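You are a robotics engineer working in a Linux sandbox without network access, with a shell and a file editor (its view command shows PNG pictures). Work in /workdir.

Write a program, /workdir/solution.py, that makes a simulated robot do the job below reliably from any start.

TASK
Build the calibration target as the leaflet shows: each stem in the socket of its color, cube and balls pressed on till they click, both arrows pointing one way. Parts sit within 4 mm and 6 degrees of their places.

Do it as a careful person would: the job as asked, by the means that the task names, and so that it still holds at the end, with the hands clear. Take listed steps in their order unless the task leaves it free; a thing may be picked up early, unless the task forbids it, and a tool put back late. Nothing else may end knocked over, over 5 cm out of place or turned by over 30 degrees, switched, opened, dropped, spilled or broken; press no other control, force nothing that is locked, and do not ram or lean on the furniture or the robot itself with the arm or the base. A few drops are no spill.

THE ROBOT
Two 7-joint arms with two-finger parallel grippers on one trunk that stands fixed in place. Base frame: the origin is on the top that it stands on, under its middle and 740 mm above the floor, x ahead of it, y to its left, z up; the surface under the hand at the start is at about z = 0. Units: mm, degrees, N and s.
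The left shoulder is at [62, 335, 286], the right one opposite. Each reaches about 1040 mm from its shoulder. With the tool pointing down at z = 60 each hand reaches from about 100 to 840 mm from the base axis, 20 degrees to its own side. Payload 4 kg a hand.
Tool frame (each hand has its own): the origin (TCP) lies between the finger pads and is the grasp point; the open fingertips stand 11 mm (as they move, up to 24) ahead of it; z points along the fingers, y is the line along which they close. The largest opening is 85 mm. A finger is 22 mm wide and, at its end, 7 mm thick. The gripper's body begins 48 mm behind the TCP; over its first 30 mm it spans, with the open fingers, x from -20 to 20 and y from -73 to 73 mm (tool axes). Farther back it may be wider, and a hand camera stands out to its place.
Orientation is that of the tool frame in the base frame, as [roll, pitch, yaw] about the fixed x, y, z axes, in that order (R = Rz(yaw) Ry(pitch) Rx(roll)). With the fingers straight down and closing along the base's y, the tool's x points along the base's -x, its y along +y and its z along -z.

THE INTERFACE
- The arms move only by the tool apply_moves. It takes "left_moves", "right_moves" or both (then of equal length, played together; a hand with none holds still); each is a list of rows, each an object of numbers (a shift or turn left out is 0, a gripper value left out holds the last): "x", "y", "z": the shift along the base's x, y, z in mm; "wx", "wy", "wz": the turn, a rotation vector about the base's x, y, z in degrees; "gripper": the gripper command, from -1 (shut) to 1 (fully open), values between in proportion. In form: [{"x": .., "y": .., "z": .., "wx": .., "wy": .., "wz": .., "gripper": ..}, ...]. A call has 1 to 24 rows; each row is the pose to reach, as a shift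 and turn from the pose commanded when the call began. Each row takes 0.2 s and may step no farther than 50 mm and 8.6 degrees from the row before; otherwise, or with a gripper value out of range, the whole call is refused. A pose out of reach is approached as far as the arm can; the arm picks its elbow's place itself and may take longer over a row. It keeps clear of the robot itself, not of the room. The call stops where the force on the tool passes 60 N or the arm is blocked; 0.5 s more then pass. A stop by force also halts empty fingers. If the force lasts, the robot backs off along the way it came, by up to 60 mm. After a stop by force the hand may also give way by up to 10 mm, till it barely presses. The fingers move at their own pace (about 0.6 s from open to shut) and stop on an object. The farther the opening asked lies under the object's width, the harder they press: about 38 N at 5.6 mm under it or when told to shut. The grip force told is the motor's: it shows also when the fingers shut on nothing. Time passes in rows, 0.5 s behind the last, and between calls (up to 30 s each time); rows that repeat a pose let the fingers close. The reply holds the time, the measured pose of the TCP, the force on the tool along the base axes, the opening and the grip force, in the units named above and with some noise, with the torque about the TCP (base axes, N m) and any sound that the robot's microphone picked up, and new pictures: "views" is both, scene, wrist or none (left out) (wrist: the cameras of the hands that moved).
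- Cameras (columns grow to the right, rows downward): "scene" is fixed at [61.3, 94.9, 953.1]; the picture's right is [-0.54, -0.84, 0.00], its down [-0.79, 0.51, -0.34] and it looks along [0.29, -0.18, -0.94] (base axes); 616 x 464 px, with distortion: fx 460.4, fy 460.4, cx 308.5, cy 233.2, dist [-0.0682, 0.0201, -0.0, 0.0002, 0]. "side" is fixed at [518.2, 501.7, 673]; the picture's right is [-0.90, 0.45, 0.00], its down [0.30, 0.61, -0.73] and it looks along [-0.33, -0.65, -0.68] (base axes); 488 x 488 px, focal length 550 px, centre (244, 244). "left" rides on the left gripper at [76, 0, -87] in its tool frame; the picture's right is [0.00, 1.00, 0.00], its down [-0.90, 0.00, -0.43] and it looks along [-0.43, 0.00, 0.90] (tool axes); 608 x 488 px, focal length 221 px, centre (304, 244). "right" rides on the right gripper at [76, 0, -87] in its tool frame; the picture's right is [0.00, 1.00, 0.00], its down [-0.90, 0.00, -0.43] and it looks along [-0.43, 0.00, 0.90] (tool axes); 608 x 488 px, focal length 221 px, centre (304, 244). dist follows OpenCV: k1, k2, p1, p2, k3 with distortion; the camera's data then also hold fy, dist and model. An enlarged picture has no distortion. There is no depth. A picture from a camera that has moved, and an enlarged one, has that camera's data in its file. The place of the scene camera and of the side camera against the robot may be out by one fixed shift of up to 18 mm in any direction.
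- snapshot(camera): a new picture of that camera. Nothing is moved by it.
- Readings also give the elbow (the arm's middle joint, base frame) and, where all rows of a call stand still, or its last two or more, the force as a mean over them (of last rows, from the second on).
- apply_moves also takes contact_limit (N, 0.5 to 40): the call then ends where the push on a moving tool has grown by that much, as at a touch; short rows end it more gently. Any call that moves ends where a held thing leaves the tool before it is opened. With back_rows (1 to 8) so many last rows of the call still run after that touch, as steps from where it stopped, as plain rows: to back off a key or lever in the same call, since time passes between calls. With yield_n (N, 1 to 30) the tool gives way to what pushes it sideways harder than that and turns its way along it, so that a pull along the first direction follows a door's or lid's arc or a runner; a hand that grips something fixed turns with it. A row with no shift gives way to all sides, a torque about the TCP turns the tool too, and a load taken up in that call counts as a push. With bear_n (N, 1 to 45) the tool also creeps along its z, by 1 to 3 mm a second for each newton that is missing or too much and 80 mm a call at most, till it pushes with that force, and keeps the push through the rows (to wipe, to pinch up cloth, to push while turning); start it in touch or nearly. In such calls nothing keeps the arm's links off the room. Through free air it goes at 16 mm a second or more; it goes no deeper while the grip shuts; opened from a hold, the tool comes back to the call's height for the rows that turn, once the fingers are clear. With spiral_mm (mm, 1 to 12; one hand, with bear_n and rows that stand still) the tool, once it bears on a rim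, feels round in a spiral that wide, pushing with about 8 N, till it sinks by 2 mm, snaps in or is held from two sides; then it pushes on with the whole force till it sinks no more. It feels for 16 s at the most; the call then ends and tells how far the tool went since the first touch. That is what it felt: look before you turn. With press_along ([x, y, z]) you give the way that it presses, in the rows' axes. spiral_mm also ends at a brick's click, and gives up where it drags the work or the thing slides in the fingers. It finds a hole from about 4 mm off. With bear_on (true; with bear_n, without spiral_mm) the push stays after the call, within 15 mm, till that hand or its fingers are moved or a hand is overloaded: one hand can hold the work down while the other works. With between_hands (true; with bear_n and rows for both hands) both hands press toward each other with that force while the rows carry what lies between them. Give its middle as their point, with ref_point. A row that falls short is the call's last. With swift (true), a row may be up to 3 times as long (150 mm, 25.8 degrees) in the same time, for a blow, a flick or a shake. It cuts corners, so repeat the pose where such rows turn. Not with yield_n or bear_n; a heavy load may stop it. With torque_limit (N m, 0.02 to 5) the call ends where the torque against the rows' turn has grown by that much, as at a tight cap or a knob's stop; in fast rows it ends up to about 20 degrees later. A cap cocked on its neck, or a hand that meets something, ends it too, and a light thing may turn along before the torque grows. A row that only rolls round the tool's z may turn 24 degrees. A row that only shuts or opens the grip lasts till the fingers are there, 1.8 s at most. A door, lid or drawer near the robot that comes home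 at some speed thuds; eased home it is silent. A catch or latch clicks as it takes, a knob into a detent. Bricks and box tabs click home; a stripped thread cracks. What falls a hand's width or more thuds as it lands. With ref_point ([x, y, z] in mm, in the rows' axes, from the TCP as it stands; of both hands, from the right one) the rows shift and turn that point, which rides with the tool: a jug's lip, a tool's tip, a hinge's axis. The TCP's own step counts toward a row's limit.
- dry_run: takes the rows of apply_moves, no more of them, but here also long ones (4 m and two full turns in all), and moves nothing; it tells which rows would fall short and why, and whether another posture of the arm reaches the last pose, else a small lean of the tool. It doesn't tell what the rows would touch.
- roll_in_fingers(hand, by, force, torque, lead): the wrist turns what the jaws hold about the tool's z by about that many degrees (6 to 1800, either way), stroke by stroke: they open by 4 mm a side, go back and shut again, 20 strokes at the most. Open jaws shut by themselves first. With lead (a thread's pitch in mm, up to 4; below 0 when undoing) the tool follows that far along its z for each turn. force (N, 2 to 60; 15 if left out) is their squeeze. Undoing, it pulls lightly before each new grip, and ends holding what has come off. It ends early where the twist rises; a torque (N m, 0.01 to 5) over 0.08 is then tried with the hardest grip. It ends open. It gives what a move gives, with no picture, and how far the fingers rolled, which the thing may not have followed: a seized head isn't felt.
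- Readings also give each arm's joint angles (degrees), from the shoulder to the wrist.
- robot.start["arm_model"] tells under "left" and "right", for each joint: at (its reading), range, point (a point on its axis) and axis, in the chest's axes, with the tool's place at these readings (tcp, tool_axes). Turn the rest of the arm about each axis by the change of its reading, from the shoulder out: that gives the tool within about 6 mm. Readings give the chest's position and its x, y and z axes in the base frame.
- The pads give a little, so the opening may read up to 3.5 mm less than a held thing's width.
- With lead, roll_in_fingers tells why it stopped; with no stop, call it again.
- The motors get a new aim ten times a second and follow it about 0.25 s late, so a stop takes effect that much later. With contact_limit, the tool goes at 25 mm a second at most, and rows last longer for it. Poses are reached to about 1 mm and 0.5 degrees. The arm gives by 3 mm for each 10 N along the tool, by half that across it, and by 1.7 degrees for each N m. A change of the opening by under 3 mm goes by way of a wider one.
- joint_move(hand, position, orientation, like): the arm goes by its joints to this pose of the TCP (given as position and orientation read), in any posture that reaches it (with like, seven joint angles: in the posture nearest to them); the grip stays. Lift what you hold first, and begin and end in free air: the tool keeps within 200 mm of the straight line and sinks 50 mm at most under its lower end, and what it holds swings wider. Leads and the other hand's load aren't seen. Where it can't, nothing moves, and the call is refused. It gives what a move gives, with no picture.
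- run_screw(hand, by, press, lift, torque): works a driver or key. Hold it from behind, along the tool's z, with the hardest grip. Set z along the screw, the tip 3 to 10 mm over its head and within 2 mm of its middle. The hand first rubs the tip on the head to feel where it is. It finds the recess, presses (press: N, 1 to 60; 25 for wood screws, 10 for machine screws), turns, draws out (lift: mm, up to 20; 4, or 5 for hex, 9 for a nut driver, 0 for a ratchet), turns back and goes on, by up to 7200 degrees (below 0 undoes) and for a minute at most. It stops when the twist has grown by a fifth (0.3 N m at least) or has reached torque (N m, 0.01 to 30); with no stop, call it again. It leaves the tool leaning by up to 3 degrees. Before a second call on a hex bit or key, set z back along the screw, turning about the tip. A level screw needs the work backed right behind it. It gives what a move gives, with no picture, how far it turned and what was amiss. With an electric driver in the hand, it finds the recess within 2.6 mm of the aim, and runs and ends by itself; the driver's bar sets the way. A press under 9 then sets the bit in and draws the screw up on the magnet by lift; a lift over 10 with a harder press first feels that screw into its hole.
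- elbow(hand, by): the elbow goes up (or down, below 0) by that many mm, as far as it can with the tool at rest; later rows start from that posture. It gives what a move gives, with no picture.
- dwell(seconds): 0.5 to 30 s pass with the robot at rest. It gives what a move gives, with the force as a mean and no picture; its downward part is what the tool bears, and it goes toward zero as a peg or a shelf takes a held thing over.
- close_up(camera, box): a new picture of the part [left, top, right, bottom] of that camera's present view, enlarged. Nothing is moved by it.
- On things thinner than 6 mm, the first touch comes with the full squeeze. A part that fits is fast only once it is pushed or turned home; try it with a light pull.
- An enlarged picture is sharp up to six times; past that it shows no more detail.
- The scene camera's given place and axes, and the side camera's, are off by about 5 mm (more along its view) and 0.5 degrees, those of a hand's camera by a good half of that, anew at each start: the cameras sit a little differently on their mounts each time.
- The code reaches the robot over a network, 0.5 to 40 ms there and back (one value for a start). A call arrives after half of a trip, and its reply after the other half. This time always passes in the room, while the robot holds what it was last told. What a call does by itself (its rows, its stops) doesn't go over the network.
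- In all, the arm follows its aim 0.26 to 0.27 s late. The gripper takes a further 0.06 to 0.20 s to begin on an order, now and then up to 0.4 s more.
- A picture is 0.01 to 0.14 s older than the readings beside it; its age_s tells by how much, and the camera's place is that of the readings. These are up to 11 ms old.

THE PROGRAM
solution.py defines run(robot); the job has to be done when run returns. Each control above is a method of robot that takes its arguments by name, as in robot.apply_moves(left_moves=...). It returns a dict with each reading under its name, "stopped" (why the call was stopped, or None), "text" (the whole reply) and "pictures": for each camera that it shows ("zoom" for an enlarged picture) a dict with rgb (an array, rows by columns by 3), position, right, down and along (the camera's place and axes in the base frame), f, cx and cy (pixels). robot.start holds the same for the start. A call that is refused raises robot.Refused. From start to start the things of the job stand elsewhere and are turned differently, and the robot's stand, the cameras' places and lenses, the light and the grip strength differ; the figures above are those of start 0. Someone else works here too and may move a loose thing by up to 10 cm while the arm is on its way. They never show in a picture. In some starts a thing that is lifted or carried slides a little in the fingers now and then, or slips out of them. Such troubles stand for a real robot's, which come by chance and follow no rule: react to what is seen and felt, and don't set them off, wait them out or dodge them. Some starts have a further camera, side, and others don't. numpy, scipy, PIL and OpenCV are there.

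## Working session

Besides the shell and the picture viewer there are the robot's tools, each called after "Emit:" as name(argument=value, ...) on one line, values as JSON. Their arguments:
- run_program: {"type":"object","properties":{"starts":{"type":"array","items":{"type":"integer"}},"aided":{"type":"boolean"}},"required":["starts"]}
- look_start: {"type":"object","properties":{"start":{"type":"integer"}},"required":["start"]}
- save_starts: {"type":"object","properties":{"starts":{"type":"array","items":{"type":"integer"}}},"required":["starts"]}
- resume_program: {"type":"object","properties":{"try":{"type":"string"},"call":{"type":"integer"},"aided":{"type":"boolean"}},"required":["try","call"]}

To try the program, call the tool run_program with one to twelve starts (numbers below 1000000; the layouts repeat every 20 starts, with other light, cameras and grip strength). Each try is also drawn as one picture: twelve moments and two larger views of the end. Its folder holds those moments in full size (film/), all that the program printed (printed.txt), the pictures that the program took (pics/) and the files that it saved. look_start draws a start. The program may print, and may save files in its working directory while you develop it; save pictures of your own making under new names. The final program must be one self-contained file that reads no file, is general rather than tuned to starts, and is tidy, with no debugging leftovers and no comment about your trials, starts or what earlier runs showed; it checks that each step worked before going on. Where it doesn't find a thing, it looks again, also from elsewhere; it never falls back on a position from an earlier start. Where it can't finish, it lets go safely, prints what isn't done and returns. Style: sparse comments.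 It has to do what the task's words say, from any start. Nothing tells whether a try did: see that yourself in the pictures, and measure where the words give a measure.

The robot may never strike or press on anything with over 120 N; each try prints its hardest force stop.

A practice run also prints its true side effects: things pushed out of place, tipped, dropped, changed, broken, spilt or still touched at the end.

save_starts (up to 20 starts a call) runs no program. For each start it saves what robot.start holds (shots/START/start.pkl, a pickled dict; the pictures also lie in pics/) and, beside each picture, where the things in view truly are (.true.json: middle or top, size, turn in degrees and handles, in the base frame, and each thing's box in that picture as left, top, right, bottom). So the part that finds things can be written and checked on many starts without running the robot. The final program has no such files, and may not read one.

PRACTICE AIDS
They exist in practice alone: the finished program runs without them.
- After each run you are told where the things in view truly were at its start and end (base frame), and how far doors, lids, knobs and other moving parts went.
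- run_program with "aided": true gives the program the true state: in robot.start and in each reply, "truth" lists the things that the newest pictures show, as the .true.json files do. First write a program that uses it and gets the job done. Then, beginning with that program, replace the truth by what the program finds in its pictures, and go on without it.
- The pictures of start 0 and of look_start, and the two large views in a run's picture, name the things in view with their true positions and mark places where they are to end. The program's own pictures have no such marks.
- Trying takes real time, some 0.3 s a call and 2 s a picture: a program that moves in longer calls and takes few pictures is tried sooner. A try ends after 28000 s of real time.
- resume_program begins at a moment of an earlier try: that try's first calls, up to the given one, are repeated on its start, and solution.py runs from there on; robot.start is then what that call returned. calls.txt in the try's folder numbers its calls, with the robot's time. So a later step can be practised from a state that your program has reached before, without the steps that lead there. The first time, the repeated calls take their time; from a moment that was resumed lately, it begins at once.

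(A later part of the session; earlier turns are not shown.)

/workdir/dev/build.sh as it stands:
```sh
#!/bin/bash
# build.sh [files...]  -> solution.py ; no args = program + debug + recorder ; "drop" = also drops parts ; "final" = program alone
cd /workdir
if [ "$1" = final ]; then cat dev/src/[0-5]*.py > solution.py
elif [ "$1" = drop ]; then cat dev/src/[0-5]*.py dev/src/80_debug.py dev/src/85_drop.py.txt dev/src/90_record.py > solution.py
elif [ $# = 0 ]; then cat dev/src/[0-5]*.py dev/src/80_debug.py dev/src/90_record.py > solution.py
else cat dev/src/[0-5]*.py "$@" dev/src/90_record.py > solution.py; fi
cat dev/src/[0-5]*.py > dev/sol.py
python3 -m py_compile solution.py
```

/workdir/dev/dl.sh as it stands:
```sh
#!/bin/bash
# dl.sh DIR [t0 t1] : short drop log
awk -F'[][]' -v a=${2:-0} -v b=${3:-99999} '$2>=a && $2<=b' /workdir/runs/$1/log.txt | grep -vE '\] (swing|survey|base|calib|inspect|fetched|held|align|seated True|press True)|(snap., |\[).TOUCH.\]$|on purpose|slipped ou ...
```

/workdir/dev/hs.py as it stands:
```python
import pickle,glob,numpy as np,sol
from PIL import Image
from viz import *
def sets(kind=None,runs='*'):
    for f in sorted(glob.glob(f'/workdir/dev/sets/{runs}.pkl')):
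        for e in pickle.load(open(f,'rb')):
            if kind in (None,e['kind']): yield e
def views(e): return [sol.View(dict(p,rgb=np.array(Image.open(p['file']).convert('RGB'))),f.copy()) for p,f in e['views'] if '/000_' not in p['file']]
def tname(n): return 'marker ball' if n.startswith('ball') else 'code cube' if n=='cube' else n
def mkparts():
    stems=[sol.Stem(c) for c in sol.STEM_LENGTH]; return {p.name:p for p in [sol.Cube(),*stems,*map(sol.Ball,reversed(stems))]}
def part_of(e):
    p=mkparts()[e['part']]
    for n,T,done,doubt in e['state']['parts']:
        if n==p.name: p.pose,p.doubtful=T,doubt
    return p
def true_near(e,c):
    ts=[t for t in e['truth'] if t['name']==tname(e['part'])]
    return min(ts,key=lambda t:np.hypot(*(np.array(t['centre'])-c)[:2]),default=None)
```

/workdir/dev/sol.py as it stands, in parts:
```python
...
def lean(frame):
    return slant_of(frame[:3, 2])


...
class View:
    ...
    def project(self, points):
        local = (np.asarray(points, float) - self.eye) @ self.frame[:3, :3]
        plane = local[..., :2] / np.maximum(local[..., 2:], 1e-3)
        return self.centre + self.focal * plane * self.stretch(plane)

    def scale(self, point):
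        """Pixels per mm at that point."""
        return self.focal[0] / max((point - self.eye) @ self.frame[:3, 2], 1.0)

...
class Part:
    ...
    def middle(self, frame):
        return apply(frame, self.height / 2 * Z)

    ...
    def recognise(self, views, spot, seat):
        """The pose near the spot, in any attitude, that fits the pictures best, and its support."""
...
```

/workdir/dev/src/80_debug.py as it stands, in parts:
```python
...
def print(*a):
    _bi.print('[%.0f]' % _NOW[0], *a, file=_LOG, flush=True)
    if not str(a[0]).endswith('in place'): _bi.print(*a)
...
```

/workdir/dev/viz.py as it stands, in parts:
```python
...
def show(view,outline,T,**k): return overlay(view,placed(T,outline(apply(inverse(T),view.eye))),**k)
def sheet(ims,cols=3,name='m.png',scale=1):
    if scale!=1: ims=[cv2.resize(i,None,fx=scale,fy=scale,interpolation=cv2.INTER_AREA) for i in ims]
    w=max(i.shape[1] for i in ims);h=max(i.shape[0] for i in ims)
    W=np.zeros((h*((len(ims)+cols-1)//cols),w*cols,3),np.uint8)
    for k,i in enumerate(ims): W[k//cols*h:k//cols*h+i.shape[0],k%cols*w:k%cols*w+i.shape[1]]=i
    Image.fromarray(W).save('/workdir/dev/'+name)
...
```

```bash
cd /workdir/dev; cat > t33.py <<'EOF'
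from hs import *
import sys,time
ims=[]
for k,e in enumerate(sets('examine')):
    if e['part']!='cube': continue
    p=part_of(e); spot=p.middle(p.pose); t=true_near(e,spot); vs=[v for v in views(e) if v.focal[0]>230][-3:]; t0=time.time()
    if not vs: print(k,'no views',spot.round()); continue
    if t is None: continue
    if np.hypot(*(t['centre']-spot)[:2])>30 and e['run'].startswith('034'): spot=np.array(t['centre'])+(6,-5,0)
    T,s=p.recognise(vs,spot,e['state']['base']@p.seat)
    print(k,e['run'],len(vs),'off %.0f'%np.hypot(*(t['centre']-spot)[:2]),'sup %.2f'%s,((p.middle(T)-t['centre']).round(1),round(lean(T)),t['tilt']),'%.1fs'%(time.time()-t0))
    if e['run'].startswith('034'):
        for v in vs:
            im=show(v,p.outline,T); c=p.middle(T)
            u=v.project(c); r=int(v.scale(c)*(p.height/2+16)); 
            im=cv2.getRectSubPix(im,(2*r,2*r),(float(u[0]),float(u[1]))); ims.append(cv2.resize(im,(400,400)))
if ims: sheet(ims,3)
EOF
python3 t33.py
```

```text
52 019_start35 3 off 125 sup 0.11 (array([131.5,   2.2,  37.5]), 89, 90) 8.4s
53 019_start35 3 off 1 sup 0.99 (array([-0.2, -0. ,  0.3]), 90, 90) 8.7s
54 019_start35 3 off 93 sup 0.05 (array([ 80.9, -62.4,  14. ]), 169, 90) 8.2s
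55 019_start35 3 off 0 sup 0.99 (array([ 0.1, -0.3,  0.3]), 90, 90) 9.1s
122 034_start54 3 off 8 sup 0.99 (array([0.1, 0.2, 0.2]), 180, 180) 9.2s
```

View /workdir/dev/m.png

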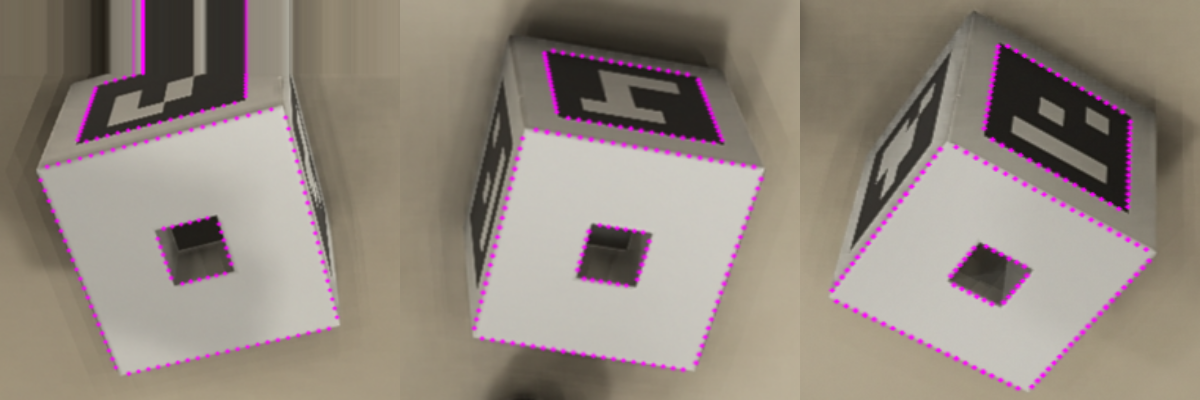

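```bash
cd /workdir/dev; grep -n DROP ../runs/034_start54/log.txt ../runs/034_start56/log.txt; awk '{print}' ../runs/034_start54/calls.txt | sed -n 38,70p | cut -c1-110
```

```text
../runs/034_start54/log.txt:15:  [90] DROP cube (375.3 -230.2 129.6 y12.1 l0.4) 0.0
../runs/034_start56/log.txt:16:  [96] DROP cube (434.1 -318.1 243.3 y25.5 l0.1) 0.3
38 54.1 s close_up
39 54.2 s dry_run
40 57.3 s apply_moves
41 58.1 s apply_moves
42 58.1 s close_up
43 58.8 s dry_run
44 60.6 s apply_moves
45 61.3 s apply_moves
46 64.7 s apply_moves
47 64.8 s dry_run
48 64.8 s dry_run
49 69.8 s apply_moves
50 70.5 s apply_moves
51 72.5 s apply_moves
52 72.5 s snapshot
53 73.1 s close_up
54 73.3 s dry_run
55 73.4 s dry_run
56 76.6 s apply_moves
57 76.6 s snapshot
58 77.2 s close_up
59 77.4 s dry_run
60 77.5 s dry_run
61 78.8 s apply_moves
62 81.2 s apply_moves
63 82.3 s apply_moves
64 84.4 s apply_moves
65 84.5 s close_up
66 86.1 s apply_moves
67 86.1 s close_up
68 86.3 s dry_run
69 87.7 s apply_moves
70 90.3 s apply_moves
```

```bash
cd /workdir/dev; python3 mkresume.py 034_start54 70; grep -nE ' 9[5-7]\.[0-9] s' ../runs/034_start56/calls.txt
```

```text
time 90.3 [('cube', False, True), ('blue stem', False, False), ('green stem', False, False), ('yellow stem', False, False), ('red stem', False, False), ('ball on the red stem', False, False), ('ball on the yellow stem', False, False), ('ball on the green stem', False, False), ('ball on the blue stem', False, False)]
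65:65 95.8 s apply_moves
66:66 96.7 s apply_moves
67:67 97.5 s apply_moves
68:68 97.5 s dry_run
```

Emit:
resume_program(try="034_start54", call=70, aided=true)

```text
start 54: the program ran to its end; ended at 609 s after 437 calls; force stops 0; side effects: none; picture: runs/035_start54/film.png
truly, at the start (base frame, mm): target base middle [370.0, -146.0, 23.0], turned -90.0 degrees; green stem middle [301.0, 241.0, 58.0], turned -101.0 degrees; red stem middle [291.0, 192.0, 38.0], turned -101.0 degrees; blue stem middle [282.0, 143.0, 68.0], turned -101.0 degrees; yellow stem middle [272.0, 94.0, 48.0], turned -101.0 degrees; marker ball middle [190.0, -154.0, 16.0], turned -113.0 degrees; marker ball middle [400.0, -341.0, 16.0], turned 26.0 degrees; marker ball middle [389.0, 63.0, 16.0], turned 104.0 degrees; marker ball middle [231.0, -279.0, 16.0], turned -109.0 degrees; code cube middle [377.0, -282.0, 20.0], turned -71.0 degrees; leaflet middle [580.0, -47.0, 133.0], turned -89.0 degrees; pen pot middle [605.0, 300.0, 49.0], turned -90.0 degrees; stem holder middle [287.0, 167.0, 11.0], turned -101.0 degrees; notebook middle [605.0, -520.0, 7.0], turned -96.0 degrees
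truly, at the end (base frame, mm): target base middle [370.0, -146.0, 23.0], turned -90.0 degrees; green stem middle [422.0, -192.0, 68.0], turned 49.0 degrees; red stem middle [330.0, -90.0, 48.0], turned -146.0 degrees; blue stem middle [418.0, -97.0, 78.0], turned -131.0 degrees; yellow stem middle [336.0, -206.0, 58.0], turned -101.0 degrees; marker ball middle [330.0, -90.0, 88.0], turned -113.0 degrees; marker ball middle [418.0, -97.0, 148.0], turned 24.0 degrees; marker ball middle [422.0, -192.0, 128.0], turned 104.0 degrees; marker ball middle [336.0, -206.0, 108.0], turned -63.0 degrees; code cube middle [370.0, -146.0, 54.0], turned -90.0 degrees; pen pot middle [605.0, 300.0, 49.0], turned -90.0 degrees; notebook middle [605.0, -520.0, 7.0], turned -96.0 degrees; stem holder middle [287.0, 167.0, 11.0], turned -101.0 degrees
cube: it slipped out of the fingers
cube: it is not where it was expected
The target is built.
real seconds 324
```

```bash
cd /workdir/dev; ./dl.sh 035_start54 0 400; ls ../runs | tail -3
```

```text
[112] cube: it is not where it was expected
 [143] assign cube [ 455. -357] ? TRUE ([463, -352, 20], 180)
 [169] examine (462 -351 40 y171 l0) axis 22 sup [0.98, 0.99, 0.89] TRUE (([-0. , -0, -0]), 180)
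 [169] plan cube right (461 -360 28 y81 l45) goal (244 -45 20 y135 l90)
 [229] examine (243 -46 20 y134 l90) axis -136 sup [0.99, 0, 1] TRUE (([-0. , -0, -0]), 90)
 [242] plan cube left (222 -66 28 y-135 l45) goal (170 0 0 y120 l0)
 [277] plan cube left (170 -0 32 y-150 l0) goal (370 -146 34 y-179 l0)
 [279] plan cube left (170 -0 32 y-149 l0) goal (370 -146 34 y-179 l0)
[306] cube: in place
 [306] plan blue stem left (280 142 112 y-90 l0) goal (418 -96 16 y-30 l0)
 [311] plan blue stem left (281 143 112 y-90 l0) goal (418 -96 16 y-30 l0)
[339] blue stem: in place
 [346] plan green stem left (297 242 92 y-90 l0) goal (422 -192 16 y150 l0)
 [357] plan green stem left (300 240 92 y-90 l0) goal (422 -192 16 y150 l0)
[395] green stem: in place
 [395] plan yellow stem left (270 95 72 y15 l0) goal (336 -206 16 y0 l0)
034_start60
034_start61
035_start54
```

```bash
cd /workdir/dev; ./build.sh; cp -r src src_036; tail -3 ../solution.py
```

```text
    t = _tm.time()
    try: _run(_Rec(robot))
    finally: print('real seconds %.0f' % (_tm.time() - t))
```

Emit:
run_program(starts=[62,63,64,65,66,67,68,69,70,71,72,73], aided=true)

```text
start 62: the program ran to its end; ended at 328 s after 301 calls; force stops 0; side effects: none; picture: runs/036_start62/film.png
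truly, at the start (base frame, mm): target base middle [230.0, 87.0, 23.0], turned 149.0 degrees; green stem middle [483.0, 280.0, 58.0], turned -124.0 degrees; red stem middle [455.0, 238.0, 38.0], turned -124.0 degrees; blue stem middle [428.0, 197.0, 68.0], turned -124.0 degrees; yellow stem middle [400.0, 155.0, 48.0], turned -124.0 degrees; marker ball middle [439.0, 41.0, 16.0], turned -92.0 degrees; marker ball middle [175.0, -265.0, 16.0], turned 19.0 degrees; marker ball middle [177.0, -87.0, 16.0], turned 123.0 degrees; marker ball middle [191.0, -156.0, 16.0], turned -116.0 degrees; code cube middle [137.0, -208.0, 20.0], turned -149.0 degrees; leaflet middle [493.0, -169.0, 133.0], turned -138.0 degrees; stem holder middle [442.0, 218.0, 11.0], turned -124.0 degrees; pen pot middle [781.0, 138.0, 49.0], turned -135.0 degrees
truly, at the end (base frame, mm): target base middle [230.0, 87.0, 23.0], turned 149.0 degrees; green stem middle [164.0, 66.0, 68.0], turned -124.0 degrees; red stem middle [299.0, 93.0, 48.0], turned -125.0 degrees; blue stem middle [248.0, 20.0, 78.0], turned -124.0 degrees; yellow stem middle [196.0, 148.0, 58.0], turned -124.0 degrees; marker ball middle [196.0, 148.0, 108.0], turned -92.0 degrees; marker ball middle [248.0, 20.0, 148.0], turned 18.0 degrees; marker ball middle [299.0, 93.0, 88.0], turned 123.0 degrees; marker ball middle [164.0, 66.0, 128.0], turned -117.0 degrees; code cube middle [230.0, 87.0, 54.0], turned 149.0 degrees; leaflet middle [493.0, -169.0, 133.0], turned -138.0 degrees; stem holder middle [441.0, 218.0, 11.0], turned -123.0 degrees; notebook middle [202.0, -442.0, 7.0], turned -141.0 degrees
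The target is built.
real seconds 245

start 63: the program ran to its end; ended at 378 s after 350 calls; force stops 0; side effects: none; picture: runs/036_start63/film.png
truly, at the start (base frame, mm): target base middle [202.0, 10.0, 23.0], turned 102.0 degrees; green stem middle [200.0, 360.0, 58.0], turned -103.0 degrees; red stem middle [189.0, 311.0, 38.0], turned -103.0 degrees; blue stem middle [177.0, 263.0, 68.0], turned -103.0 degrees; yellow stem middle [165.0, 214.0, 48.0], turned -103.0 degrees; marker ball middle [136.0, -224.0, 16.0], turned 71.0 degrees; marker ball middle [357.0, -235.0, 16.0], turned -32.0 degrees; marker ball middle [348.0, -34.0, 16.0], turned -33.0 degrees; marker ball middle [359.0, -291.0, 16.0], turned -77.0 degrees; code cube middle [199.0, -237.0, 20.0], turned -141.0 degrees; pen pot middle [505.0, 400.0, 49.0], turned -90.0 degrees; leaflet middle [511.0, -6.0, 133.0], turned -91.0 degrees; stem holder middle [183.0, 287.0, 11.0], turned -103.0 degrees; notebook middle [505.0, -420.0, 7.0], turned -96.0 degrees
truly, at the end (base frame, mm): target base middle [202.0, 10.0, 23.0], turned 102.0 degrees; green stem middle [141.0, 44.0, 68.0], turned -107.0 degrees; red stem middle [252.0, -37.0, 48.0], turned -152.0 degrees; blue stem middle [165.0, -49.0, 78.0], turned -107.0 degrees; yellow stem middle [223.0, 75.0, 58.0], turned -106.0 degrees; marker ball middle [252.0, -37.0, 88.0], turned 68.0 degrees; marker ball middle [223.0, 75.0, 108.0], turned -35.0 degrees; marker ball middle [141.0, 44.0, 128.0], turned -36.0 degrees; marker ball middle [165.0, -49.0, 148.0], turned -80.0 degrees; code cube middle [202.0, 10.0, 54.0], turned 102.0 degrees; pen pot middle [505.0, 400.0, 49.0], turned -90.0 degrees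; notebook middle [505.0, -420.0, 7.0], turned -96.0 degrees; stem holder middle [182.0, 286.0, 11.0], turned -104.0 degrees
The target is built.
real seconds 270

start 64: the program ran to its end; ended at 376 s after 336 calls; force stops 0; side effects: none; picture: runs/036_start64/film.png
truly, at the start (base frame, mm): target base middle [223.0, -65.0, 23.0], turned -82.0 degrees; green stem middle [181.0, 240.0, 58.0], turned -60.0 degrees; red stem middle [206.0, 197.0, 38.0], turned -60.0 degrees; blue stem middle [231.0, 154.0, 68.0], turned -60.0 degrees; yellow stem middle [256.0, 110.0, 48.0], turned -60.0 degrees; marker ball middle [14.0, -127.0, 16.0], turned -32.0 degrees; marker ball middle [82.0, 7.0, 16.0], turned 57.0 degrees; marker ball middle [328.0, -281.0, 16.0], turned -91.0 degrees; marker ball middle [273.0, -202.0, 16.0], turned 44.0 degrees; code cube middle [194.0, -276.0, 20.0], turned 100.0 degrees; leaflet middle [454.0, -13.0, 133.0], turned -90.0 degrees; pen pot middle [455.0, 350.0, 49.0], turned -90.0 degrees; stem holder middle [219.0, 175.0, 11.0], turned -60.0 degrees; notebook middle [455.0, -470.0, 7.0], turned -96.0 degrees
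truly, at the end (base frame, mm): target base middle [174.0, -137.0, 23.0], turned -79.0 degrees; green stem middle [234.0, -172.0, 68.0], turned -62.0 degrees; red stem middle [124.0, -89.0, 48.0], turned -47.0 degrees; blue stem middle [211.0, -79.0, 78.0], turned -64.0 degrees; yellow stem middle [152.0, -202.0, 58.0], turned -62.0 degrees; marker ball middle [211.0, -79.0, 148.0], turned -35.0 degrees; marker ball middle [234.0, -172.0, 128.0], turned 54.0 degrees; marker ball middle [152.0, -202.0, 108.0], turned -125.0 degrees; marker ball middle [124.0, -89.0, 88.0], turned 40.0 degrees; code cube middle [174.0, -137.0, 54.0], turned -79.0 degrees; pen pot middle [455.0, 350.0, 49.0], turned -90.0 degrees; notebook middle [455.0, -470.0, 7.0], turned -96.0 degrees
The target is built.
real seconds 274

start 65: the program ran to its end; ended at 331 s after 318 calls; force stops 0; side effects: none; picture: runs/036_start65/film.png
truly, at the start (base frame, mm): target base middle [330.0, -57.0, 23.0], turned 72.0 degrees; green stem middle [212.0, 267.0, 58.0], turned -51.0 degrees; red stem middle [243.0, 228.0, 38.0], turned -51.0 degrees; blue stem middle [274.0, 189.0, 68.0], turned -51.0 degrees; yellow stem middle [305.0, 150.0, 48.0], turned -51.0 degrees; marker ball middle [313.0, -247.0, 16.0], turned -135.0 degrees; marker ball middle [440.0, -292.0, 16.0], turned -52.0 degrees; marker ball middle [362.0, -242.0, 16.0], turned -7.0 degrees; marker ball middle [398.0, -425.0, 16.0], turned 79.0 degrees; code cube middle [306.0, -445.0, 20.0], turned 74.0 degrees; leaflet middle [616.0, -81.0, 133.0], turned -93.0 degrees; pen pot middle [605.0, 350.0, 49.0], turned -90.0 degrees; notebook middle [605.0, -470.0, 7.0], turned -96.0 degrees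; stem holder middle [258.0, 209.0, 11.0], turned -51.0 degrees
truly, at the end (base frame, mm): target base middle [330.0, -57.0, 23.0], turned 72.0 degrees; green stem middle [295.0, 3.0, 68.0], turned -55.0 degrees; red stem middle [351.0, -123.0, 48.0], turned -52.0 degrees; blue stem middle [268.0, -90.0, 78.0], turned -55.0 degrees; yellow stem middle [381.0, -11.0, 58.0], turned -55.0 degrees; marker ball middle [351.0, -123.0, 88.0], turned -138.0 degrees; marker ball middle [295.0, 3.0, 128.0], turned -55.0 degrees; marker ball middle [381.0, -11.0, 108.0], turned -10.0 degrees; marker ball middle [268.0, -90.0, 148.0], turned 76.0 degrees; code cube middle [330.0, -57.0, 54.0], turned 71.0 degrees; pen pot middle [605.0, 350.0, 49.0], turned -90.0 degrees; notebook middle [605.0, -470.0, 7.0], turned -96.0 degrees; stem holder middle [258.0, 209.0, 11.0], turned -51.0 degrees
The target is built.
real seconds 245

start 66: the program ran to its end; ended at 371 s after 369 calls; force stops 0; side effects: none; picture: runs/036_start66/film.png
truly, at the start (base frame, mm): target base middle [281.0, -50.0, 23.0], turned 91.0 degrees; green stem middle [238.0, 260.0, 58.0], turned -112.0 degrees; red stem middle [219.0, 213.0, 38.0], turned -112.0 degrees; blue stem middle [200.0, 167.0, 68.0], turned -112.0 degrees; yellow stem middle [181.0, 121.0, 48.0], turned -112.0 degrees; marker ball middle [139.0, -58.0, 16.0], turned 69.0 degrees; marker ball middle [68.0, -180.0, 16.0], turned -163.0 degrees; marker ball middle [319.0, -294.0, 16.0], turned 82.0 degrees; marker ball middle [486.0, -284.0, 16.0], turned 127.0 degrees; code cube middle [390.0, -222.0, 20.0], turned -164.0 degrees; leaflet middle [560.0, 66.0, 133.0], turned -92.0 degrees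; notebook middle [555.0, -420.0, 7.0], turned -96.0 degrees; stem holder middle [209.0, 190.0, 11.0], turned -112.0 degrees; pen pot middle [555.0, 400.0, 49.0], turned -90.0 degrees
truly, at the end (base frame, mm): target base middle [281.0, -50.0, 23.0], turned 91.0 degrees; green stem middle [229.0, -4.0, 68.0], turned -112.0 degrees; red stem middle [322.0, -105.0, 48.0], turned -98.0 degrees; blue stem middle [234.0, -100.0, 78.0], turned -112.0 degrees; yellow stem middle [315.0, 11.0, 58.0], turned -113.0 degrees; marker ball middle [234.0, -100.0, 148.0], turned 68.0 degrees; marker ball middle [229.0, -4.0, 128.0], turned -118.0 degrees; marker ball middle [322.0, -105.0, 88.0], turned 81.0 degrees; marker ball middle [315.0, 11.0, 108.0], turned 127.0 degrees; code cube middle [281.0, -50.0, 54.0], turned 90.0 degrees; pen pot middle [555.0, 400.0, 49.0], turned -90.0 degrees; notebook middle [555.0, -420.0, 7.0], turned -96.0 degrees
ball on the green stem: the left arm falls short
The target is built.
real seconds 281

start 67: the program ran to its end; ended at 422 s after 365 calls; force stops 0; side effects: none; picture: runs/036_start67/film.png
truly, at the start (base frame, mm): target base middle [358.0, 10.0, 23.0], turned -167.0 degrees; green stem middle [263.0, 334.0, 58.0], turned -100.0 degrees; red stem middle [255.0, 285.0, 38.0], turned -100.0 degrees; blue stem middle [247.0, 236.0, 68.0], turned -100.0 degrees; yellow stem middle [238.0, 186.0, 48.0], turned -100.0 degrees; marker ball middle [266.0, -133.0, 16.0], turned -12.0 degrees; marker ball middle [216.0, -248.0, 16.0], turned 106.0 degrees; marker ball middle [385.0, -135.0, 16.0], turned 123.0 degrees; marker ball middle [326.0, -251.0, 16.0], turned -100.0 degrees; code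 cube middle [448.0, -229.0, 20.0], turned -58.0 degrees; leaflet middle [612.0, -13.0, 133.0], turned -88.0 degrees; pen pot middle [605.0, 400.0, 49.0], turned -90.0 degrees; stem holder middle [251.0, 260.0, 11.0], turned -100.0 degrees; notebook middle [605.0, -420.0, 7.0], turned -96.0 degrees
truly, at the end (base frame, mm): target base middle [358.0, 10.0, 23.0], turned -167.0 degrees; green stem middle [326.0, -52.0, 68.0], turned -102.0 degrees; red stem middle [403.0, 62.0, 48.0], turned -101.0 degrees; blue stem middle [418.0, -25.0, 78.0], turned -71.0 degrees; yellow stem middle [292.0, 29.0, 58.0], turned -101.0 degrees; marker ball middle [292.0, 29.0, 108.0], turned -14.0 degrees; marker ball middle [418.0, -25.0, 148.0], turned 105.0 degrees; marker ball middle [403.0, 62.0, 88.0], turned 122.0 degrees; marker ball middle [326.0, -52.0, 128.0], turned -102.0 degrees; code cube middle [358.0, 10.0, 54.0], turned -167.0 degrees; pen pot middle [605.0, 400.0, 49.0], turned -90.0 degrees; notebook middle [605.0, -420.0, 7.0], turned -96.0 degrees; stem holder middle [251.0, 260.0, 11.0], turned -100.0 degrees
cube: it is not seen standing where it was expected
cube: it is not where it was expected
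The target is built.
real seconds 310

start 68: the program ran to its end; ended at 405 s after 354 calls; force stops 0; side effects: none; picture: runs/036_start68/film.png
truly, at the start (base frame, mm): target base middle [181.0, 57.0, 23.0], turned 162.0 degrees; green stem middle [268.0, 395.0, 58.0], turned -104.0 degrees; red stem middle [256.0, 346.0, 38.0], turned -104.0 degrees; blue stem middle [243.0, 298.0, 68.0], turned -104.0 degrees; yellow stem middle [231.0, 249.0, 48.0], turned -104.0 degrees; marker ball middle [424.0, -203.0, 16.0], turned -155.0 degrees; marker ball middle [221.0, -130.0, 16.0], turned -173.0 degrees; marker ball middle [172.0, -248.0, 16.0], turned 9.0 degrees; marker ball middle [323.0, -153.0, 16.0], turned -119.0 degrees; code cube middle [46.0, -187.0, 20.0], turned 58.0 degrees; pen pot middle [505.0, 450.0, 49.0], turned -90.0 degrees; leaflet middle [473.0, 62.0, 133.0], turned -89.0 degrees; stem holder middle [249.0, 322.0, 11.0], turned -104.0 degrees
truly, at the end (base frame, mm): target base middle [181.0, 57.0, 23.0], turned 162.0 degrees; green stem middle [121.0, 22.0, 68.0], turned -107.0 degrees; red stem middle [246.0, 79.0, 48.0], turned -136.0 degrees; blue stem middle [214.0, -4.0, 78.0], turned -137.0 degrees; yellow stem middle [134.0, 108.0, 58.0], turned -107.0 degrees; marker ball middle [214.0, -4.0, 148.0], turned -157.0 degrees; marker ball middle [246.0, 79.0, 88.0], turned -175.0 degrees; marker ball middle [121.0, 22.0, 128.0], turned -23.0 degrees; marker ball middle [134.0, 108.0, 108.0], turned -122.0 degrees; code cube middle [181.0, 57.0, 54.0], turned 162.0 degrees; pen pot middle [505.0, 450.0, 49.0], turned -90.0 degrees; notebook middle [505.0, -370.0, 7.0], turned -96.0 degrees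; stem holder middle [249.0, 322.0, 11.0], turned -104.0 degrees; leaflet middle [473.0, 62.0, 133.0], turned -89.0 degrees
The target is built.
real seconds 287

start 69: the program ran to its end; ended at 325 s after 302 calls; force stops 0; side effects: none; picture: runs/036_start69/film.png
truly, at the start (base frame, mm): target base middle [328.0, -32.0, 23.0], turned -113.0 degrees; green stem middle [359.0, 339.0, 58.0], turned -90.0 degrees; red stem middle [359.0, 289.0, 38.0], turned -90.0 degrees; blue stem middle [359.0, 239.0, 68.0], turned -90.0 degrees; yellow stem middle [358.0, 189.0, 48.0], turned -90.0 degrees; marker ball middle [144.0, -230.0, 16.0], turned -162.0 degrees; marker ball middle [392.0, -209.0, 16.0], turned -95.0 degrees; marker ball middle [299.0, -272.0, 16.0], turned 108.0 degrees; marker ball middle [108.0, -144.0, 16.0], turned -74.0 degrees; code cube middle [278.0, -206.0, 20.0], turned -1.0 degrees; leaflet middle [567.0, 14.0, 133.0], turned -92.0 degrees; stem holder middle [359.0, 264.0, 11.0], turned -90.0 degrees; notebook middle [555.0, -420.0, 7.0], turned -96.0 degrees; pen pot middle [555.0, 400.0, 49.0], turned -90.0 degrees
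truly, at the end (base frame, mm): target base middle [328.0, -32.0, 23.0], turned -113.0 degrees; green stem middle [358.0, -94.0, 68.0], turned -84.0 degrees; red stem middle [313.0, 36.0, 48.0], turned -84.0 degrees; blue stem middle [392.0, -4.0, 78.0], turned -84.0 degrees; yellow stem middle [273.0, -73.0, 58.0], turned -85.0 degrees; marker ball middle [273.0, -73.0, 108.0], turned -155.0 degrees; marker ball middle [392.0, -4.0, 148.0], turned -89.0 degrees; marker ball middle [358.0, -94.0, 128.0], turned 117.0 degrees; marker ball middle [313.0, 36.0, 88.0], turned -67.0 degrees; code cube middle [328.0, -32.0, 54.0], turned -113.0 degrees; pen pot middle [555.0, 400.0, 49.0], turned -90.0 degrees; stem holder middle [359.0, 264.0, 11.0], turned -90.0 degrees; notebook middle [555.0, -420.0, 7.0], turned -96.0 degrees
The target is built.
real seconds 244

start 70: the program ran to its end; ended at 684 s after 564 calls; force stops 0; side effects: none; picture: runs/036_start70/film.png
truly, at the start (base frame, mm): target base middle [209.0, -95.0, 23.0], turned 69.0 degrees; green stem middle [400.0, 239.0, 58.0], turned -68.0 degrees; red stem middle [419.0, 193.0, 38.0], turned -68.0 degrees; blue stem middle [437.0, 146.0, 68.0], turned -68.0 degrees; yellow stem middle [456.0, 100.0, 48.0], turned -68.0 degrees; marker ball middle [366.0, -91.0, 16.0], turned -76.0 degrees; marker ball middle [295.0, -293.0, 16.0], turned -180.0 degrees; marker ball middle [410.0, -205.0, 16.0], turned 155.0 degrees; marker ball middle [462.0, -445.0, 16.0], turned -3.0 degrees; code cube middle [361.0, -335.0, 20.0], turned -54.0 degrees; leaflet middle [622.0, -97.0, 133.0], turned -91.0 degrees; notebook middle [605.0, -520.0, 7.0], turned -96.0 degrees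; stem holder middle [428.0, 169.0, 11.0], turned -68.0 degrees; pen pot middle [605.0, 300.0, 49.0], turned -90.0 degrees
truly, at the end (base frame, mm): target base middle [209.0, -95.0, 23.0], turned 69.0 degrees; green stem middle [176.0, -34.0, 68.0], turned -70.0 degrees; red stem middle [226.0, -161.0, 48.0], turned -74.0 degrees; blue stem middle [146.0, -125.0, 78.0], turned -73.0 degrees; yellow stem middle [262.0, -51.0, 58.0], turned -74.0 degrees; marker ball middle [226.0, -161.0, 88.0], turned -82.0 degrees; marker ball middle [146.0, -125.0, 148.0], turned -149.0 degrees; marker ball middle [262.0, -51.0, 108.0], turned -166.0 degrees; marker ball middle [176.0, -34.0, 128.0], turned 67.0 degrees; code cube middle [209.0, -95.0, 54.0], turned 69.0 degrees; pen pot middle [605.0, 300.0, 49.0], turned -90.0 degrees; stem holder middle [428.0, 169.0, 11.0], turned -68.0 degrees; notebook middle [605.0, -520.0, 7.0], turned -96.0 degrees
cube: it is not seen standing where it was expected
cube: it is not where it was expected
green stem: it slid in the fingers
ball on the yellow stem: the left arm was stopped: stopped in row 12 (left hand): the held thing left the tool; the commanded pose is now the measured one
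ball on the blue stem: it is not seen standing where it was expected
ball on the blue stem: it is not where it was expected
ball on the blue stem: it is not seen standing where it was expected
The target is built.
real seconds 478

start 71: the program ran to its end; ended at 1144 s after 882 calls; force stops 0; side effects: none; picture: runs/036_start71/film.png
truly, at the start (base frame, mm): target base middle [348.0, 57.0, 23.0], turned -89.0 degrees; green stem middle [316.0, 396.0, 58.0], turned -96.0 degrees; red stem middle [311.0, 346.0, 38.0], turned -96.0 degrees; blue stem middle [305.0, 296.0, 68.0], turned -96.0 degrees; yellow stem middle [300.0, 246.0, 48.0], turned -96.0 degrees; marker ball middle [295.0, -97.0, 16.0], turned -151.0 degrees; marker ball middle [184.0, -186.0, 16.0], turned 110.0 degrees; marker ball middle [408.0, -105.0, 16.0], turned -9.0 degrees; marker ball middle [256.0, -327.0, 16.0], turned -47.0 degrees; code cube middle [84.0, -118.0, 20.0], turned -36.0 degrees; pen pot middle [555.0, 450.0, 49.0], turned -90.0 degrees; leaflet middle [552.0, 88.0, 133.0], turned -91.0 degrees; notebook middle [555.0, -370.0, 7.0], turned -96.0 degrees; stem holder middle [308.0, 321.0, 11.0], turned -96.0 degrees
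truly, at the end (base frame, mm): target base middle [348.0, 57.0, 23.0], turned -89.0 degrees; green stem middle [401.0, 12.0, 68.0], turned -174.0 degrees; red stem middle [308.0, 113.0, 48.0], turned -95.0 degrees; blue stem middle [396.0, 108.0, 78.0], turned -97.0 degrees; yellow stem middle [315.0, -3.0, 58.0], turned -96.0 degrees; marker ball middle [308.0, 113.0, 88.0], turned -163.0 degrees; marker ball middle [396.0, 108.0, 148.0], turned 23.0 degrees; marker ball middle [315.0, -3.0, 108.0], turned -9.0 degrees; marker ball middle [401.0, 12.0, 128.0], turned 4.0 degrees; code cube middle [348.0, 57.0, 54.0], turned -90.0 degrees; pen pot middle [555.0, 450.0, 49.0], turned -90.0 degrees; stem holder middle [307.0, 321.0, 11.0], turned -96.0 degrees; notebook middle [555.0, -370.0, 7.0], turned -96.0 degrees; leaflet middle [565.0, 92.0, 133.0], turned -88.0 degrees
green stem: the left arm was stopped: stopped in row 15 (left hand): the held thing left the tool; the commanded pose is now the measured one
green stem: the fingers closed to 0 mm
green stem: the left arm was stopped: stopped in row 5 (left hand): the held thing left the tool; the commanded pose is now the measured one
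green stem: it is not seen standing where it was expected
green stem: the base is not where it was
green stem: its seat is out of reach
green stem: the right arm was stopped: stopped in row 5 (right hand): the held thing left the tool; the commanded pose is now the measured one
green stem: it is not seen standing where it was expected
ball on the green stem: the left arm was stopped: stopped in row 9 (left hand): the held thing left the tool; the commanded pose is now the measured one
ball on the green stem: it is not where it was expected
ball on the green stem: the right arm was stopped: stopped in row 7 (right hand): the held thing left the tool; the commanded pose is now the measured one
ball on the green stem: it is not seen standing where it was expected
The target is built.
real seconds 716

start 72: the program ran to its end; ended at 2019 s after 1618 calls; force stops 0; side effects: none; picture: runs/036_start72/film.png
truly, at the start (base frame, mm): target base middle [341.0, -48.0, 23.0], turned -89.0 degrees; green stem middle [321.0, 295.0, 58.0], turned -77.0 degrees; red stem middle [332.0, 247.0, 38.0], turned -77.0 degrees; blue stem middle [343.0, 198.0, 68.0], turned -77.0 degrees; yellow stem middle [355.0, 149.0, 48.0], turned -77.0 degrees; marker ball middle [265.0, -297.0, 16.0], turned -176.0 degrees; marker ball middle [323.0, -376.0, 16.0], turned -49.0 degrees; marker ball middle [456.0, -254.0, 16.0], turned -91.0 degrees; marker ball middle [184.0, -267.0, 16.0], turned -151.0 degrees; code cube middle [421.0, -182.0, 20.0], turned -77.0 degrees; stem holder middle [338.0, 222.0, 11.0], turned -77.0 degrees; leaflet middle [619.0, -50.0, 133.0], turned -90.0 degrees; notebook middle [605.0, -470.0, 7.0], turned -96.0 degrees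; pen pot middle [605.0, 350.0, 49.0], turned -90.0 degrees
truly, at the end (base frame, mm): target base middle [341.0, -48.0, 23.0], turned -89.0 degrees; green stem middle [394.0, -92.0, 68.0], turned -87.0 degrees; red stem middle [300.0, 8.0, 48.0], turned -75.0 degrees; blue stem middle [388.0, 3.0, 78.0], turned -75.0 degrees; yellow stem middle [309.0, -108.0, 58.0], turned -82.0 degrees; marker ball middle [300.0, 8.0, 88.0], turned -158.0 degrees; marker ball middle [394.0, -92.0, 128.0], turned -49.0 degrees; marker ball middle [309.0, -108.0, 108.0], turned -69.0 degrees; marker ball middle [293.0, -46.0, 25.0], turned -130.0 degrees; code cube middle [341.0, -48.0, 54.0], turned -88.0 degrees; pen pot middle [605.0, 350.0, 49.0], turned -90.0 degrees; stem holder middle [337.0, 222.0, 11.0], turned -77.0 degrees; notebook middle [605.0, -470.0, 7.0], turned -96.0 degrees
ool changed by as much as was asked; the commanded pose now lies on the row's line, as far along as the tool got
ball on the blue stem: the left arm was stopped: stopped in row 12 (left hand): the force on the tool changed by as much as was asked; the commanded pose now lies on the row's line, as far along as the tool got
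ball on the blue stem: the left arm was stopped: stopped in row 12 (left hand): the force on the tool changed by as much as was asked; the commanded pose now lies on the row's line, as far along as the tool got
ball on the blue stem: the right arm was stopped: stopped in row 19 (right hand): the force on the tool changed by as much as was asked; the commanded pose now lies on the row's line, as far along as the tool got
ball on the blue stem: the right arm was stopped: stopped in row 12 (right hand): the force on the tool changed by as much as was asked; the commanded pose now lies on the row's line, as far along as the tool got
ball on the blue stem: the right arm was stopped: stopped in row 10 (right hand): the force on the tool changed by as much as was asked; the commanded pose now lies on the row's line, as far along as the tool got
ball on the blue stem: the right arm was stopped: stopped in row 12 (right hand): the force on the tool changed by as much as was asked; the commanded pose now lies on the row's line, as far along as the tool got
ball on the blue stem: the right arm was stopped: stopped in row 19 (right hand): the force on the tool changed by as much as was asked; the commanded pose now lies on the row's line, as far along as the tool got
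ball on the blue stem: the right arm was stopped: stopped in row 14 (right hand): the force on the tool changed by as much as was asked; the commanded pose now lies on the row's line, as far along as the tool got
ball on the blue stem: the right arm was stopped: stopped in row 19 (right hand): the force on the tool changed by as much as was asked; the commanded pose now lies on the row's line, as far along as the tool got
ball on the blue stem: the right arm was stopped: stopped in row 19 (right hand): the force on the tool changed by as much as was asked; the commanded pose now lies on the row's line, as far along as the tool got
ball on the blue stem: the left arm was stopped: stopped in row 14 (left hand): the force on the tool changed by as much as was asked; the commanded pose now lies on the row's line, as far along as the tool got
Not done: ball on the blue stem
real seconds 1809

start 73: the program ran to its end; ended at 400 s after 359 calls; force stops 0; side effects: none; picture: runs/036_start73/film.png
truly, at the start (base frame, mm): target base middle [227.0, -79.0, 23.0], turned -100.0 degrees; green stem middle [232.0, 229.0, 58.0], turned -101.0 degrees; red stem middle [222.0, 180.0, 38.0], turned -101.0 degrees; blue stem middle [212.0, 131.0, 68.0], turned -101.0 degrees; yellow stem middle [203.0, 82.0, 48.0], turned -101.0 degrees; marker ball middle [206.0, -248.0, 16.0], turned -59.0 degrees; marker ball middle [352.0, -501.0, 16.0], turned -31.0 degrees; marker ball middle [360.0, -389.0, 16.0], turned -11.0 degrees; marker ball middle [311.0, -267.0, 16.0], turned 29.0 degrees; code cube middle [175.0, -372.0, 20.0], turned 47.0 degrees; notebook middle [505.0, -520.0, 7.0], turned -96.0 degrees; leaflet middle [510.0, -118.0, 133.0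], turned -90.0 degrees; parts bin middle [505.0, -820.0, 63.0], turned -88.0 degrees; pen pot middle [505.0, 300.0, 49.0], turned -90.0 degrees; stem holder middle [217.0, 156.0, 11.0], turned -101.0 degrees
truly, at the end (base frame, mm): target base middle [227.0, -80.0, 23.0], turned -100.0 degrees; green stem middle [270.0, -133.0, 68.0], turned -96.0 degrees; red stem middle [197.0, -17.0, 48.0], turned -111.0 degrees; blue stem middle [283.0, -38.0, 78.0], turned -96.0 degrees; yellow stem middle [183.0, -133.0, 58.0], turned -96.0 degrees; marker ball middle [183.0, -133.0, 108.0], turned -53.0 degrees; marker ball middle [283.0, -38.0, 148.0], turned -11.0 degrees; marker ball middle [270.0, -133.0, 128.0], turned -6.0 degrees; marker ball middle [197.0, -17.0, 88.0], turned 35.0 degrees; code cube middle [227.0, -80.0, 54.0], turned -100.0 degrees; pen pot middle [505.0, 300.0, 49.0], turned -90.0 degrees; leaflet middle [510.0, -118.0, 133.0], turned -90.0 degrees; notebook middle [505.0, -520.0, 7.0], turned -96.0 degrees
ball on the blue stem: the right arm was stopped: stopped in row 10 (right hand): the held thing left the tool; the commanded pose is now the measured one
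The target is built.
real seconds 281
```

```bash
cd /workdir/dev; W=200 ./dl.sh 036_start72 250 800
```

```text
 [263] assign ball-red [ 262 -300. ] TRUE ([265, -297, 16], 0) ([323, -376, 16], 0) ([456, -254, 16], 0) ([293, -45, 25], 85)
 [269] plan ball-red left (262 -300 27 y-150 l0) goal (299 7 72 y61 l0)
 [278] plan ball-red left (264 -296 27 y-135 l0) goal (299 7 72 y16 l0)
 [304] plan ball-yellow right (452 -250 27 y-30 l0) goal (309 -107 92 y121 l0)
 [309] plan ball-yellow right (455 -253 27 y-30 l0) goal (309 -107 92 y1 l0)
 [343] plan ball-green right (322 -380 27 y-15 l0) goal (394 -92 112 y1 l0)
 [347] plan ball-green right (323 -375 27 y-15 l0) goal (394 -92 112 y1 l0)
 [378] plan ball-blue left (293 313 28 y-45 l12) goal (388 3 132 y-43 l0)
[382] ball-blue: it is not seen standing where it was expected
[400] ball-blue: it is not where it was expected
 [434] assign ball-blue [300. -42] ? TRUE ([293, -45, 25], 85)
 [450] examine (281 -36 23 y-39 l83) axis -36 sup [0.83, 0.87, 0] TRUE (([-0, 0, -0]), 85)
 [450] plan ball-blue right (293 -45 38 y135 l0) goal (157 12 8 y-45 l78)
[471] ball-blue: the right arm was stopped: stopped in row 19 (right hand): the force on the tool changed by as much as was asked; the commanded pose now lies on the row's line, as far along as the to
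 [495] examine (281 -36 23 y-28 l83) axis -36 sup [0.67, 0.83, 0.76] TRUE (([-0, 0, -0]), 85)
 [495] plan ball-blue right (290 -48 38 y45 l0) goal (157 12 8 y-45 l78)
[522] ball-blue: the right arm was stopped: stopped in row 18 (right hand): the force on the tool changed by as much as was asked; the commanded pose now lies on the row's line, as far along as the to
 [542] examine (281 -36 23 y-27 l83) axis -36 sup [0.71, 0.85, 0.84] TRUE (([-0, 0, -0]), 85)
 [568] plan ball-blue left (293 -45 38 y-45 l0) goal (157 12 8 y-45 l78)
[576] ball-blue: the left arm was stopped: stopped in row 10 (left hand): the force on the tool changed by as much as was asked; the commanded pose now lies on the row's line, as far along as the tool
 [600] examine (281 -36 23 y-30 l83) axis -36 sup [0.66, 0.86, 0.81] TRUE (([-0, 0, -0]), 85)
 [626] plan ball-blue left (290 -48 38 y-135 l0) goal (157 12 8 y-45 l78)
[636] ball-blue: the left arm was stopped: stopped in row 19 (left hand): the force on the tool changed by as much as was asked; the commanded pose now lies on the row's line, as far along as the tool
 [661] examine (281 -36 23 y-36 l83) axis -36 sup [0.66, 0.85, 0.83] TRUE (([-0, 0, -0]), 85)
 [687] plan ball-blue right (292 -44 40 y-45 l12) goal (157 12 8 y-45 l78)
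[698] ball-blue: the right arm was stopped: stopped in row 17 (right hand): the force on the tool changed by as much as was asked; the commanded pose now lies on the row's line, as far along as the to
 [717] examine (281 -36 23 y-41 l83) axis -37 sup [0.64, 0.79, 0.79] TRUE (([-0, 0, -0]), 85)
 [742] plan ball-blue left (290 -48 38 y45 l0) goal (157 12 8 y-45 l78)
[754] ball-blue: the left arm was stopped: stopped in row 19 (left hand): the force on the tool changed by as much as was asked; the commanded pose now lies on the row's line, as far along as the tool
 [780] examine (281 -36 24 y-42 l84) axis -36 sup [0.68, 0.82, 0.82] TRUE (([-0, 0, -0]), 85)
```

```bash
cd /workdir/dev; W=190 ./dl.sh 036_start71 100 1200 | head -90
```

```text
[105] cube: in place
 [105] plan blue stem left (305 290 112 y-75 l0) goal (395 108 16 y-14 l0)
 [110] plan blue stem left (304 296 112 y-75 l0) goal (395 108 16 y-14 l0)
[137] blue stem: in place
 [137] plan green stem left (315 390 92 y-60 l0) goal (401 12 16 y-89 l0)
 [143] plan green stem left (315 395 92 y-45 l0) goal (401 12 16 y-104 l0)
[157] green stem: the left arm was stopped: stopped in row 15 (left hand): the held thing left the tool; the commanded pose is now the measured one
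 [173] examine (358 29 20 y121 l90) axis -58 sup [0, 0.84, 0.77] TRUE (([ 0, -0, -0. ]), 90)
 [173] plan green stem left (395 -30 41 y-58 l12) goal (410 218 5 y90 l90)
 [242] examine (410 218 5 y-100 l90) axis 90 sup [0.85, 0.73, 0.84] TRUE (([-0, -0, 0]), 90)
 [242] plan green stem left (410 303 26 y89 l45) goal (401 12 16 y-14 l0)
[252] green stem: the fingers closed to 0 mm
 [283] examine (364 186 5 y98 l90) axis 96 sup [0.67, 0.82, 0.89] TRUE (([-0, -0, 0]), 90)
 [295] plan green stem left (362 207 25 y95 l0) goal (112 2 5 y45 l90)
 [344] examine (113 1 5 y46 l89) axis 46 sup [0.78, 0.78, 0.92] TRUE (([0, 0, 0. ]), 90)
 [344] plan green stem left (172 62 26 y45 l45) goal (401 12 16 y-14 l0)
 [356] left (173 62 50 y45 l44) F [-0 -0 -0] w 0 ['stopped in row 5 (left hand): the held thing left the tool; the commanded pose is now the measured one']
[356] green stem: the left arm was stopped: stopped in row 5 (left hand): the held thing left the tool; the commanded pose is now the measured one
 [382] assign green stem [167 57] TRUE ([152, 40, 6], 90)
 [382] plan green stem right (167 57 92 y15 l0) goal (401 12 16 y136 l0)
[391] green stem: it is not seen standing where it was expected
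 [413] examine (115 2 6 y-134 l90) axis 46 sup [0.77, 0.68, 0] TRUE (([ 0, -0, -0]), 90)
 [413] plan green stem left (174 63 26 y45 l45) goal (401 12 16 y-14 l0)
[432] green stem: the base is not where it was
 [456] assign green stem [151 40] ? TRUE ([401, 12, 152], 1) ([401, 12, 271], 1) ([421, 389, 341], 45) ([415, 323, 330], 45) ([415, 324, 332], 45) ([420, 389, 342], 45)
[487] green stem: its seat is out of reach
 [507] examine (114 2 5 y49 l90) axis 46 sup [0.78, 0.78, 0.94] TRUE (([ 0. , -0, 0]), 90)
 [518] plan green stem right (171 60 25 y46 l0) goal (88 -60 5 y0 l90)
 [554] examine (88 -60 6 y62 l90) axis 1 sup [0.84, 0.82, 0.94] TRUE (([ 0, -0, -0]), 90)
 [554] plan green stem right (170 -59 26 y0 l0) goal (112 2 5 y45 l90)
 [604] examine (114 2 5 y45 l89) axis 45 sup [0.78, 0.77, 0.93] TRUE (([0, 0, 0]), 90)
 [623] plan green stem right (171 60 25 y45 l0) goal (88 -60 5 y0 l90)
 [637] right (172 60 50 y45 l0) F [0 0. 0] w 0 ['stopped in row 5 (right hand): the held thing left the tool; the commanded pose is now the measured one']
[637] green stem: the right arm was stopped: stopped in row 5 (right hand): the held thing left the tool; the commanded pose is now the measured one
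 [655] assign green stem [167 57] TRUE ([152, 39, 6], 90)
 [655] plan green stem right (167 57 92 y75 l0) goal (399 11 16 y75 l0)
[662] green stem: it is not seen standing where it was expected
 [683] examine (115 1 6 y-133 l90) axis 46 sup [0.77, 0.69, 0.92] TRUE (([ 0, -0, 0. ]), 90)
 [691] plan green stem right (174 62 26 y46 l45) goal (399 11 16 y75 l0)
[720] green stem: in place
 [735] plan yellow stem left (300 242 72 y-90 l0) goal (314 -3 16 y0 l0)
 [739] plan yellow stem left (299 246 72 y-90 l0) goal (314 -3 16 y0 l0)
[763] yellow stem: in place
 [763] plan red stem left (310 342 52 y-75 l0) goal (306 112 16 y-14 l0)
 [768] plan red stem left (310 346 52 y-60 l0) goal (306 112 16 y-14 l0)
[799] red stem: in place
 [799] plan ball-red left (295 -100 27 y-60 l0) goal (307 113 72 y0 l0)
 [804] plan ball-red left (294 -97 27 y-60 l0) goal (307 113 72 y0 l0)
 [827] plan ball-yellow left (407 -107 27 y-120 l0) goal (315 -2 92 y60 l0)
 [834] plan ball-yellow left (408 -104 27 y-120 l0) goal (315 -2 92 y0 l0)
 [866] plan ball-green left (182 -192 27 y-120 l0) goal (400 12 112 y-29 l0)
 [871] plan ball-green left (183 -185 27 y-120 l0) goal (400 12 112 y-29 l0)
[887] ball-green: the left arm was stopped: stopped in row 9 (left hand): the held thing left the tool; the commanded pose is now the measured one
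[901] ball-green: it is not where it was expected
 [926] assign ball-green [ 257 -332] TRUE ([441, -24, 16], 0) ([256, -327, 16], 0)
 [932] plan ball-green right (259 -332 28 y0 l12) goal (400 12 112 y135 l0)
 [945] plan ball-green right (257 -327 28 y0 l12) goal (400 12 112 y135 l0)
 [960] right (257 -327 240 y-0 l11) F [ 1. -0 -0] w 0 ['stopped in row 7 (right hand): the held thing left the tool; the commanded pose is now the measured one']
[960] ball-green: the right arm was stopped: stopped in row 7 (right hand): the held thing left the tool; the commanded pose is now the measured one
 [977] assign ball-green [ 170. -337] TRUE ([441, -24, 16], 0) ([165, -336, 11], 80)
 [982] plan ball-green left (172 -335 28 y30 l22) goal (400 12 112 y-119 l0)
[992] ball-green: it is not seen standing where it was expected
 [1021] examine (150 -339 9 y15 l79) axis 9 sup [0.97, 0, 0.84] TRUE (([-0, 1, -1]), 80)
 [1021] plan ball-green right (174 -335 26 y9 l45) goal (350 -360 0 y60 l0)
 [1054] plan ball-green right (350 -360 27 y60 l0) goal (400 12 112 y60 l0)
 [1058] plan ball-green right (349 -360 27 y60 l0) goal (400 12 112 y0 l0)
 [1085] plan ball-blue right (436 -25 28 y0 l12) goal (395 108 132 y105 l0)
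 [1090] plan ball-blue right (440 -25 28 y90 l12) goal (395 108 132 y-89 l0)
 [1097] plan ball-blue right (441 -25 28 y90 l12) goal (395 108 132 y0 l0)
[1144] The target is built.
[1144] real seconds 716
```

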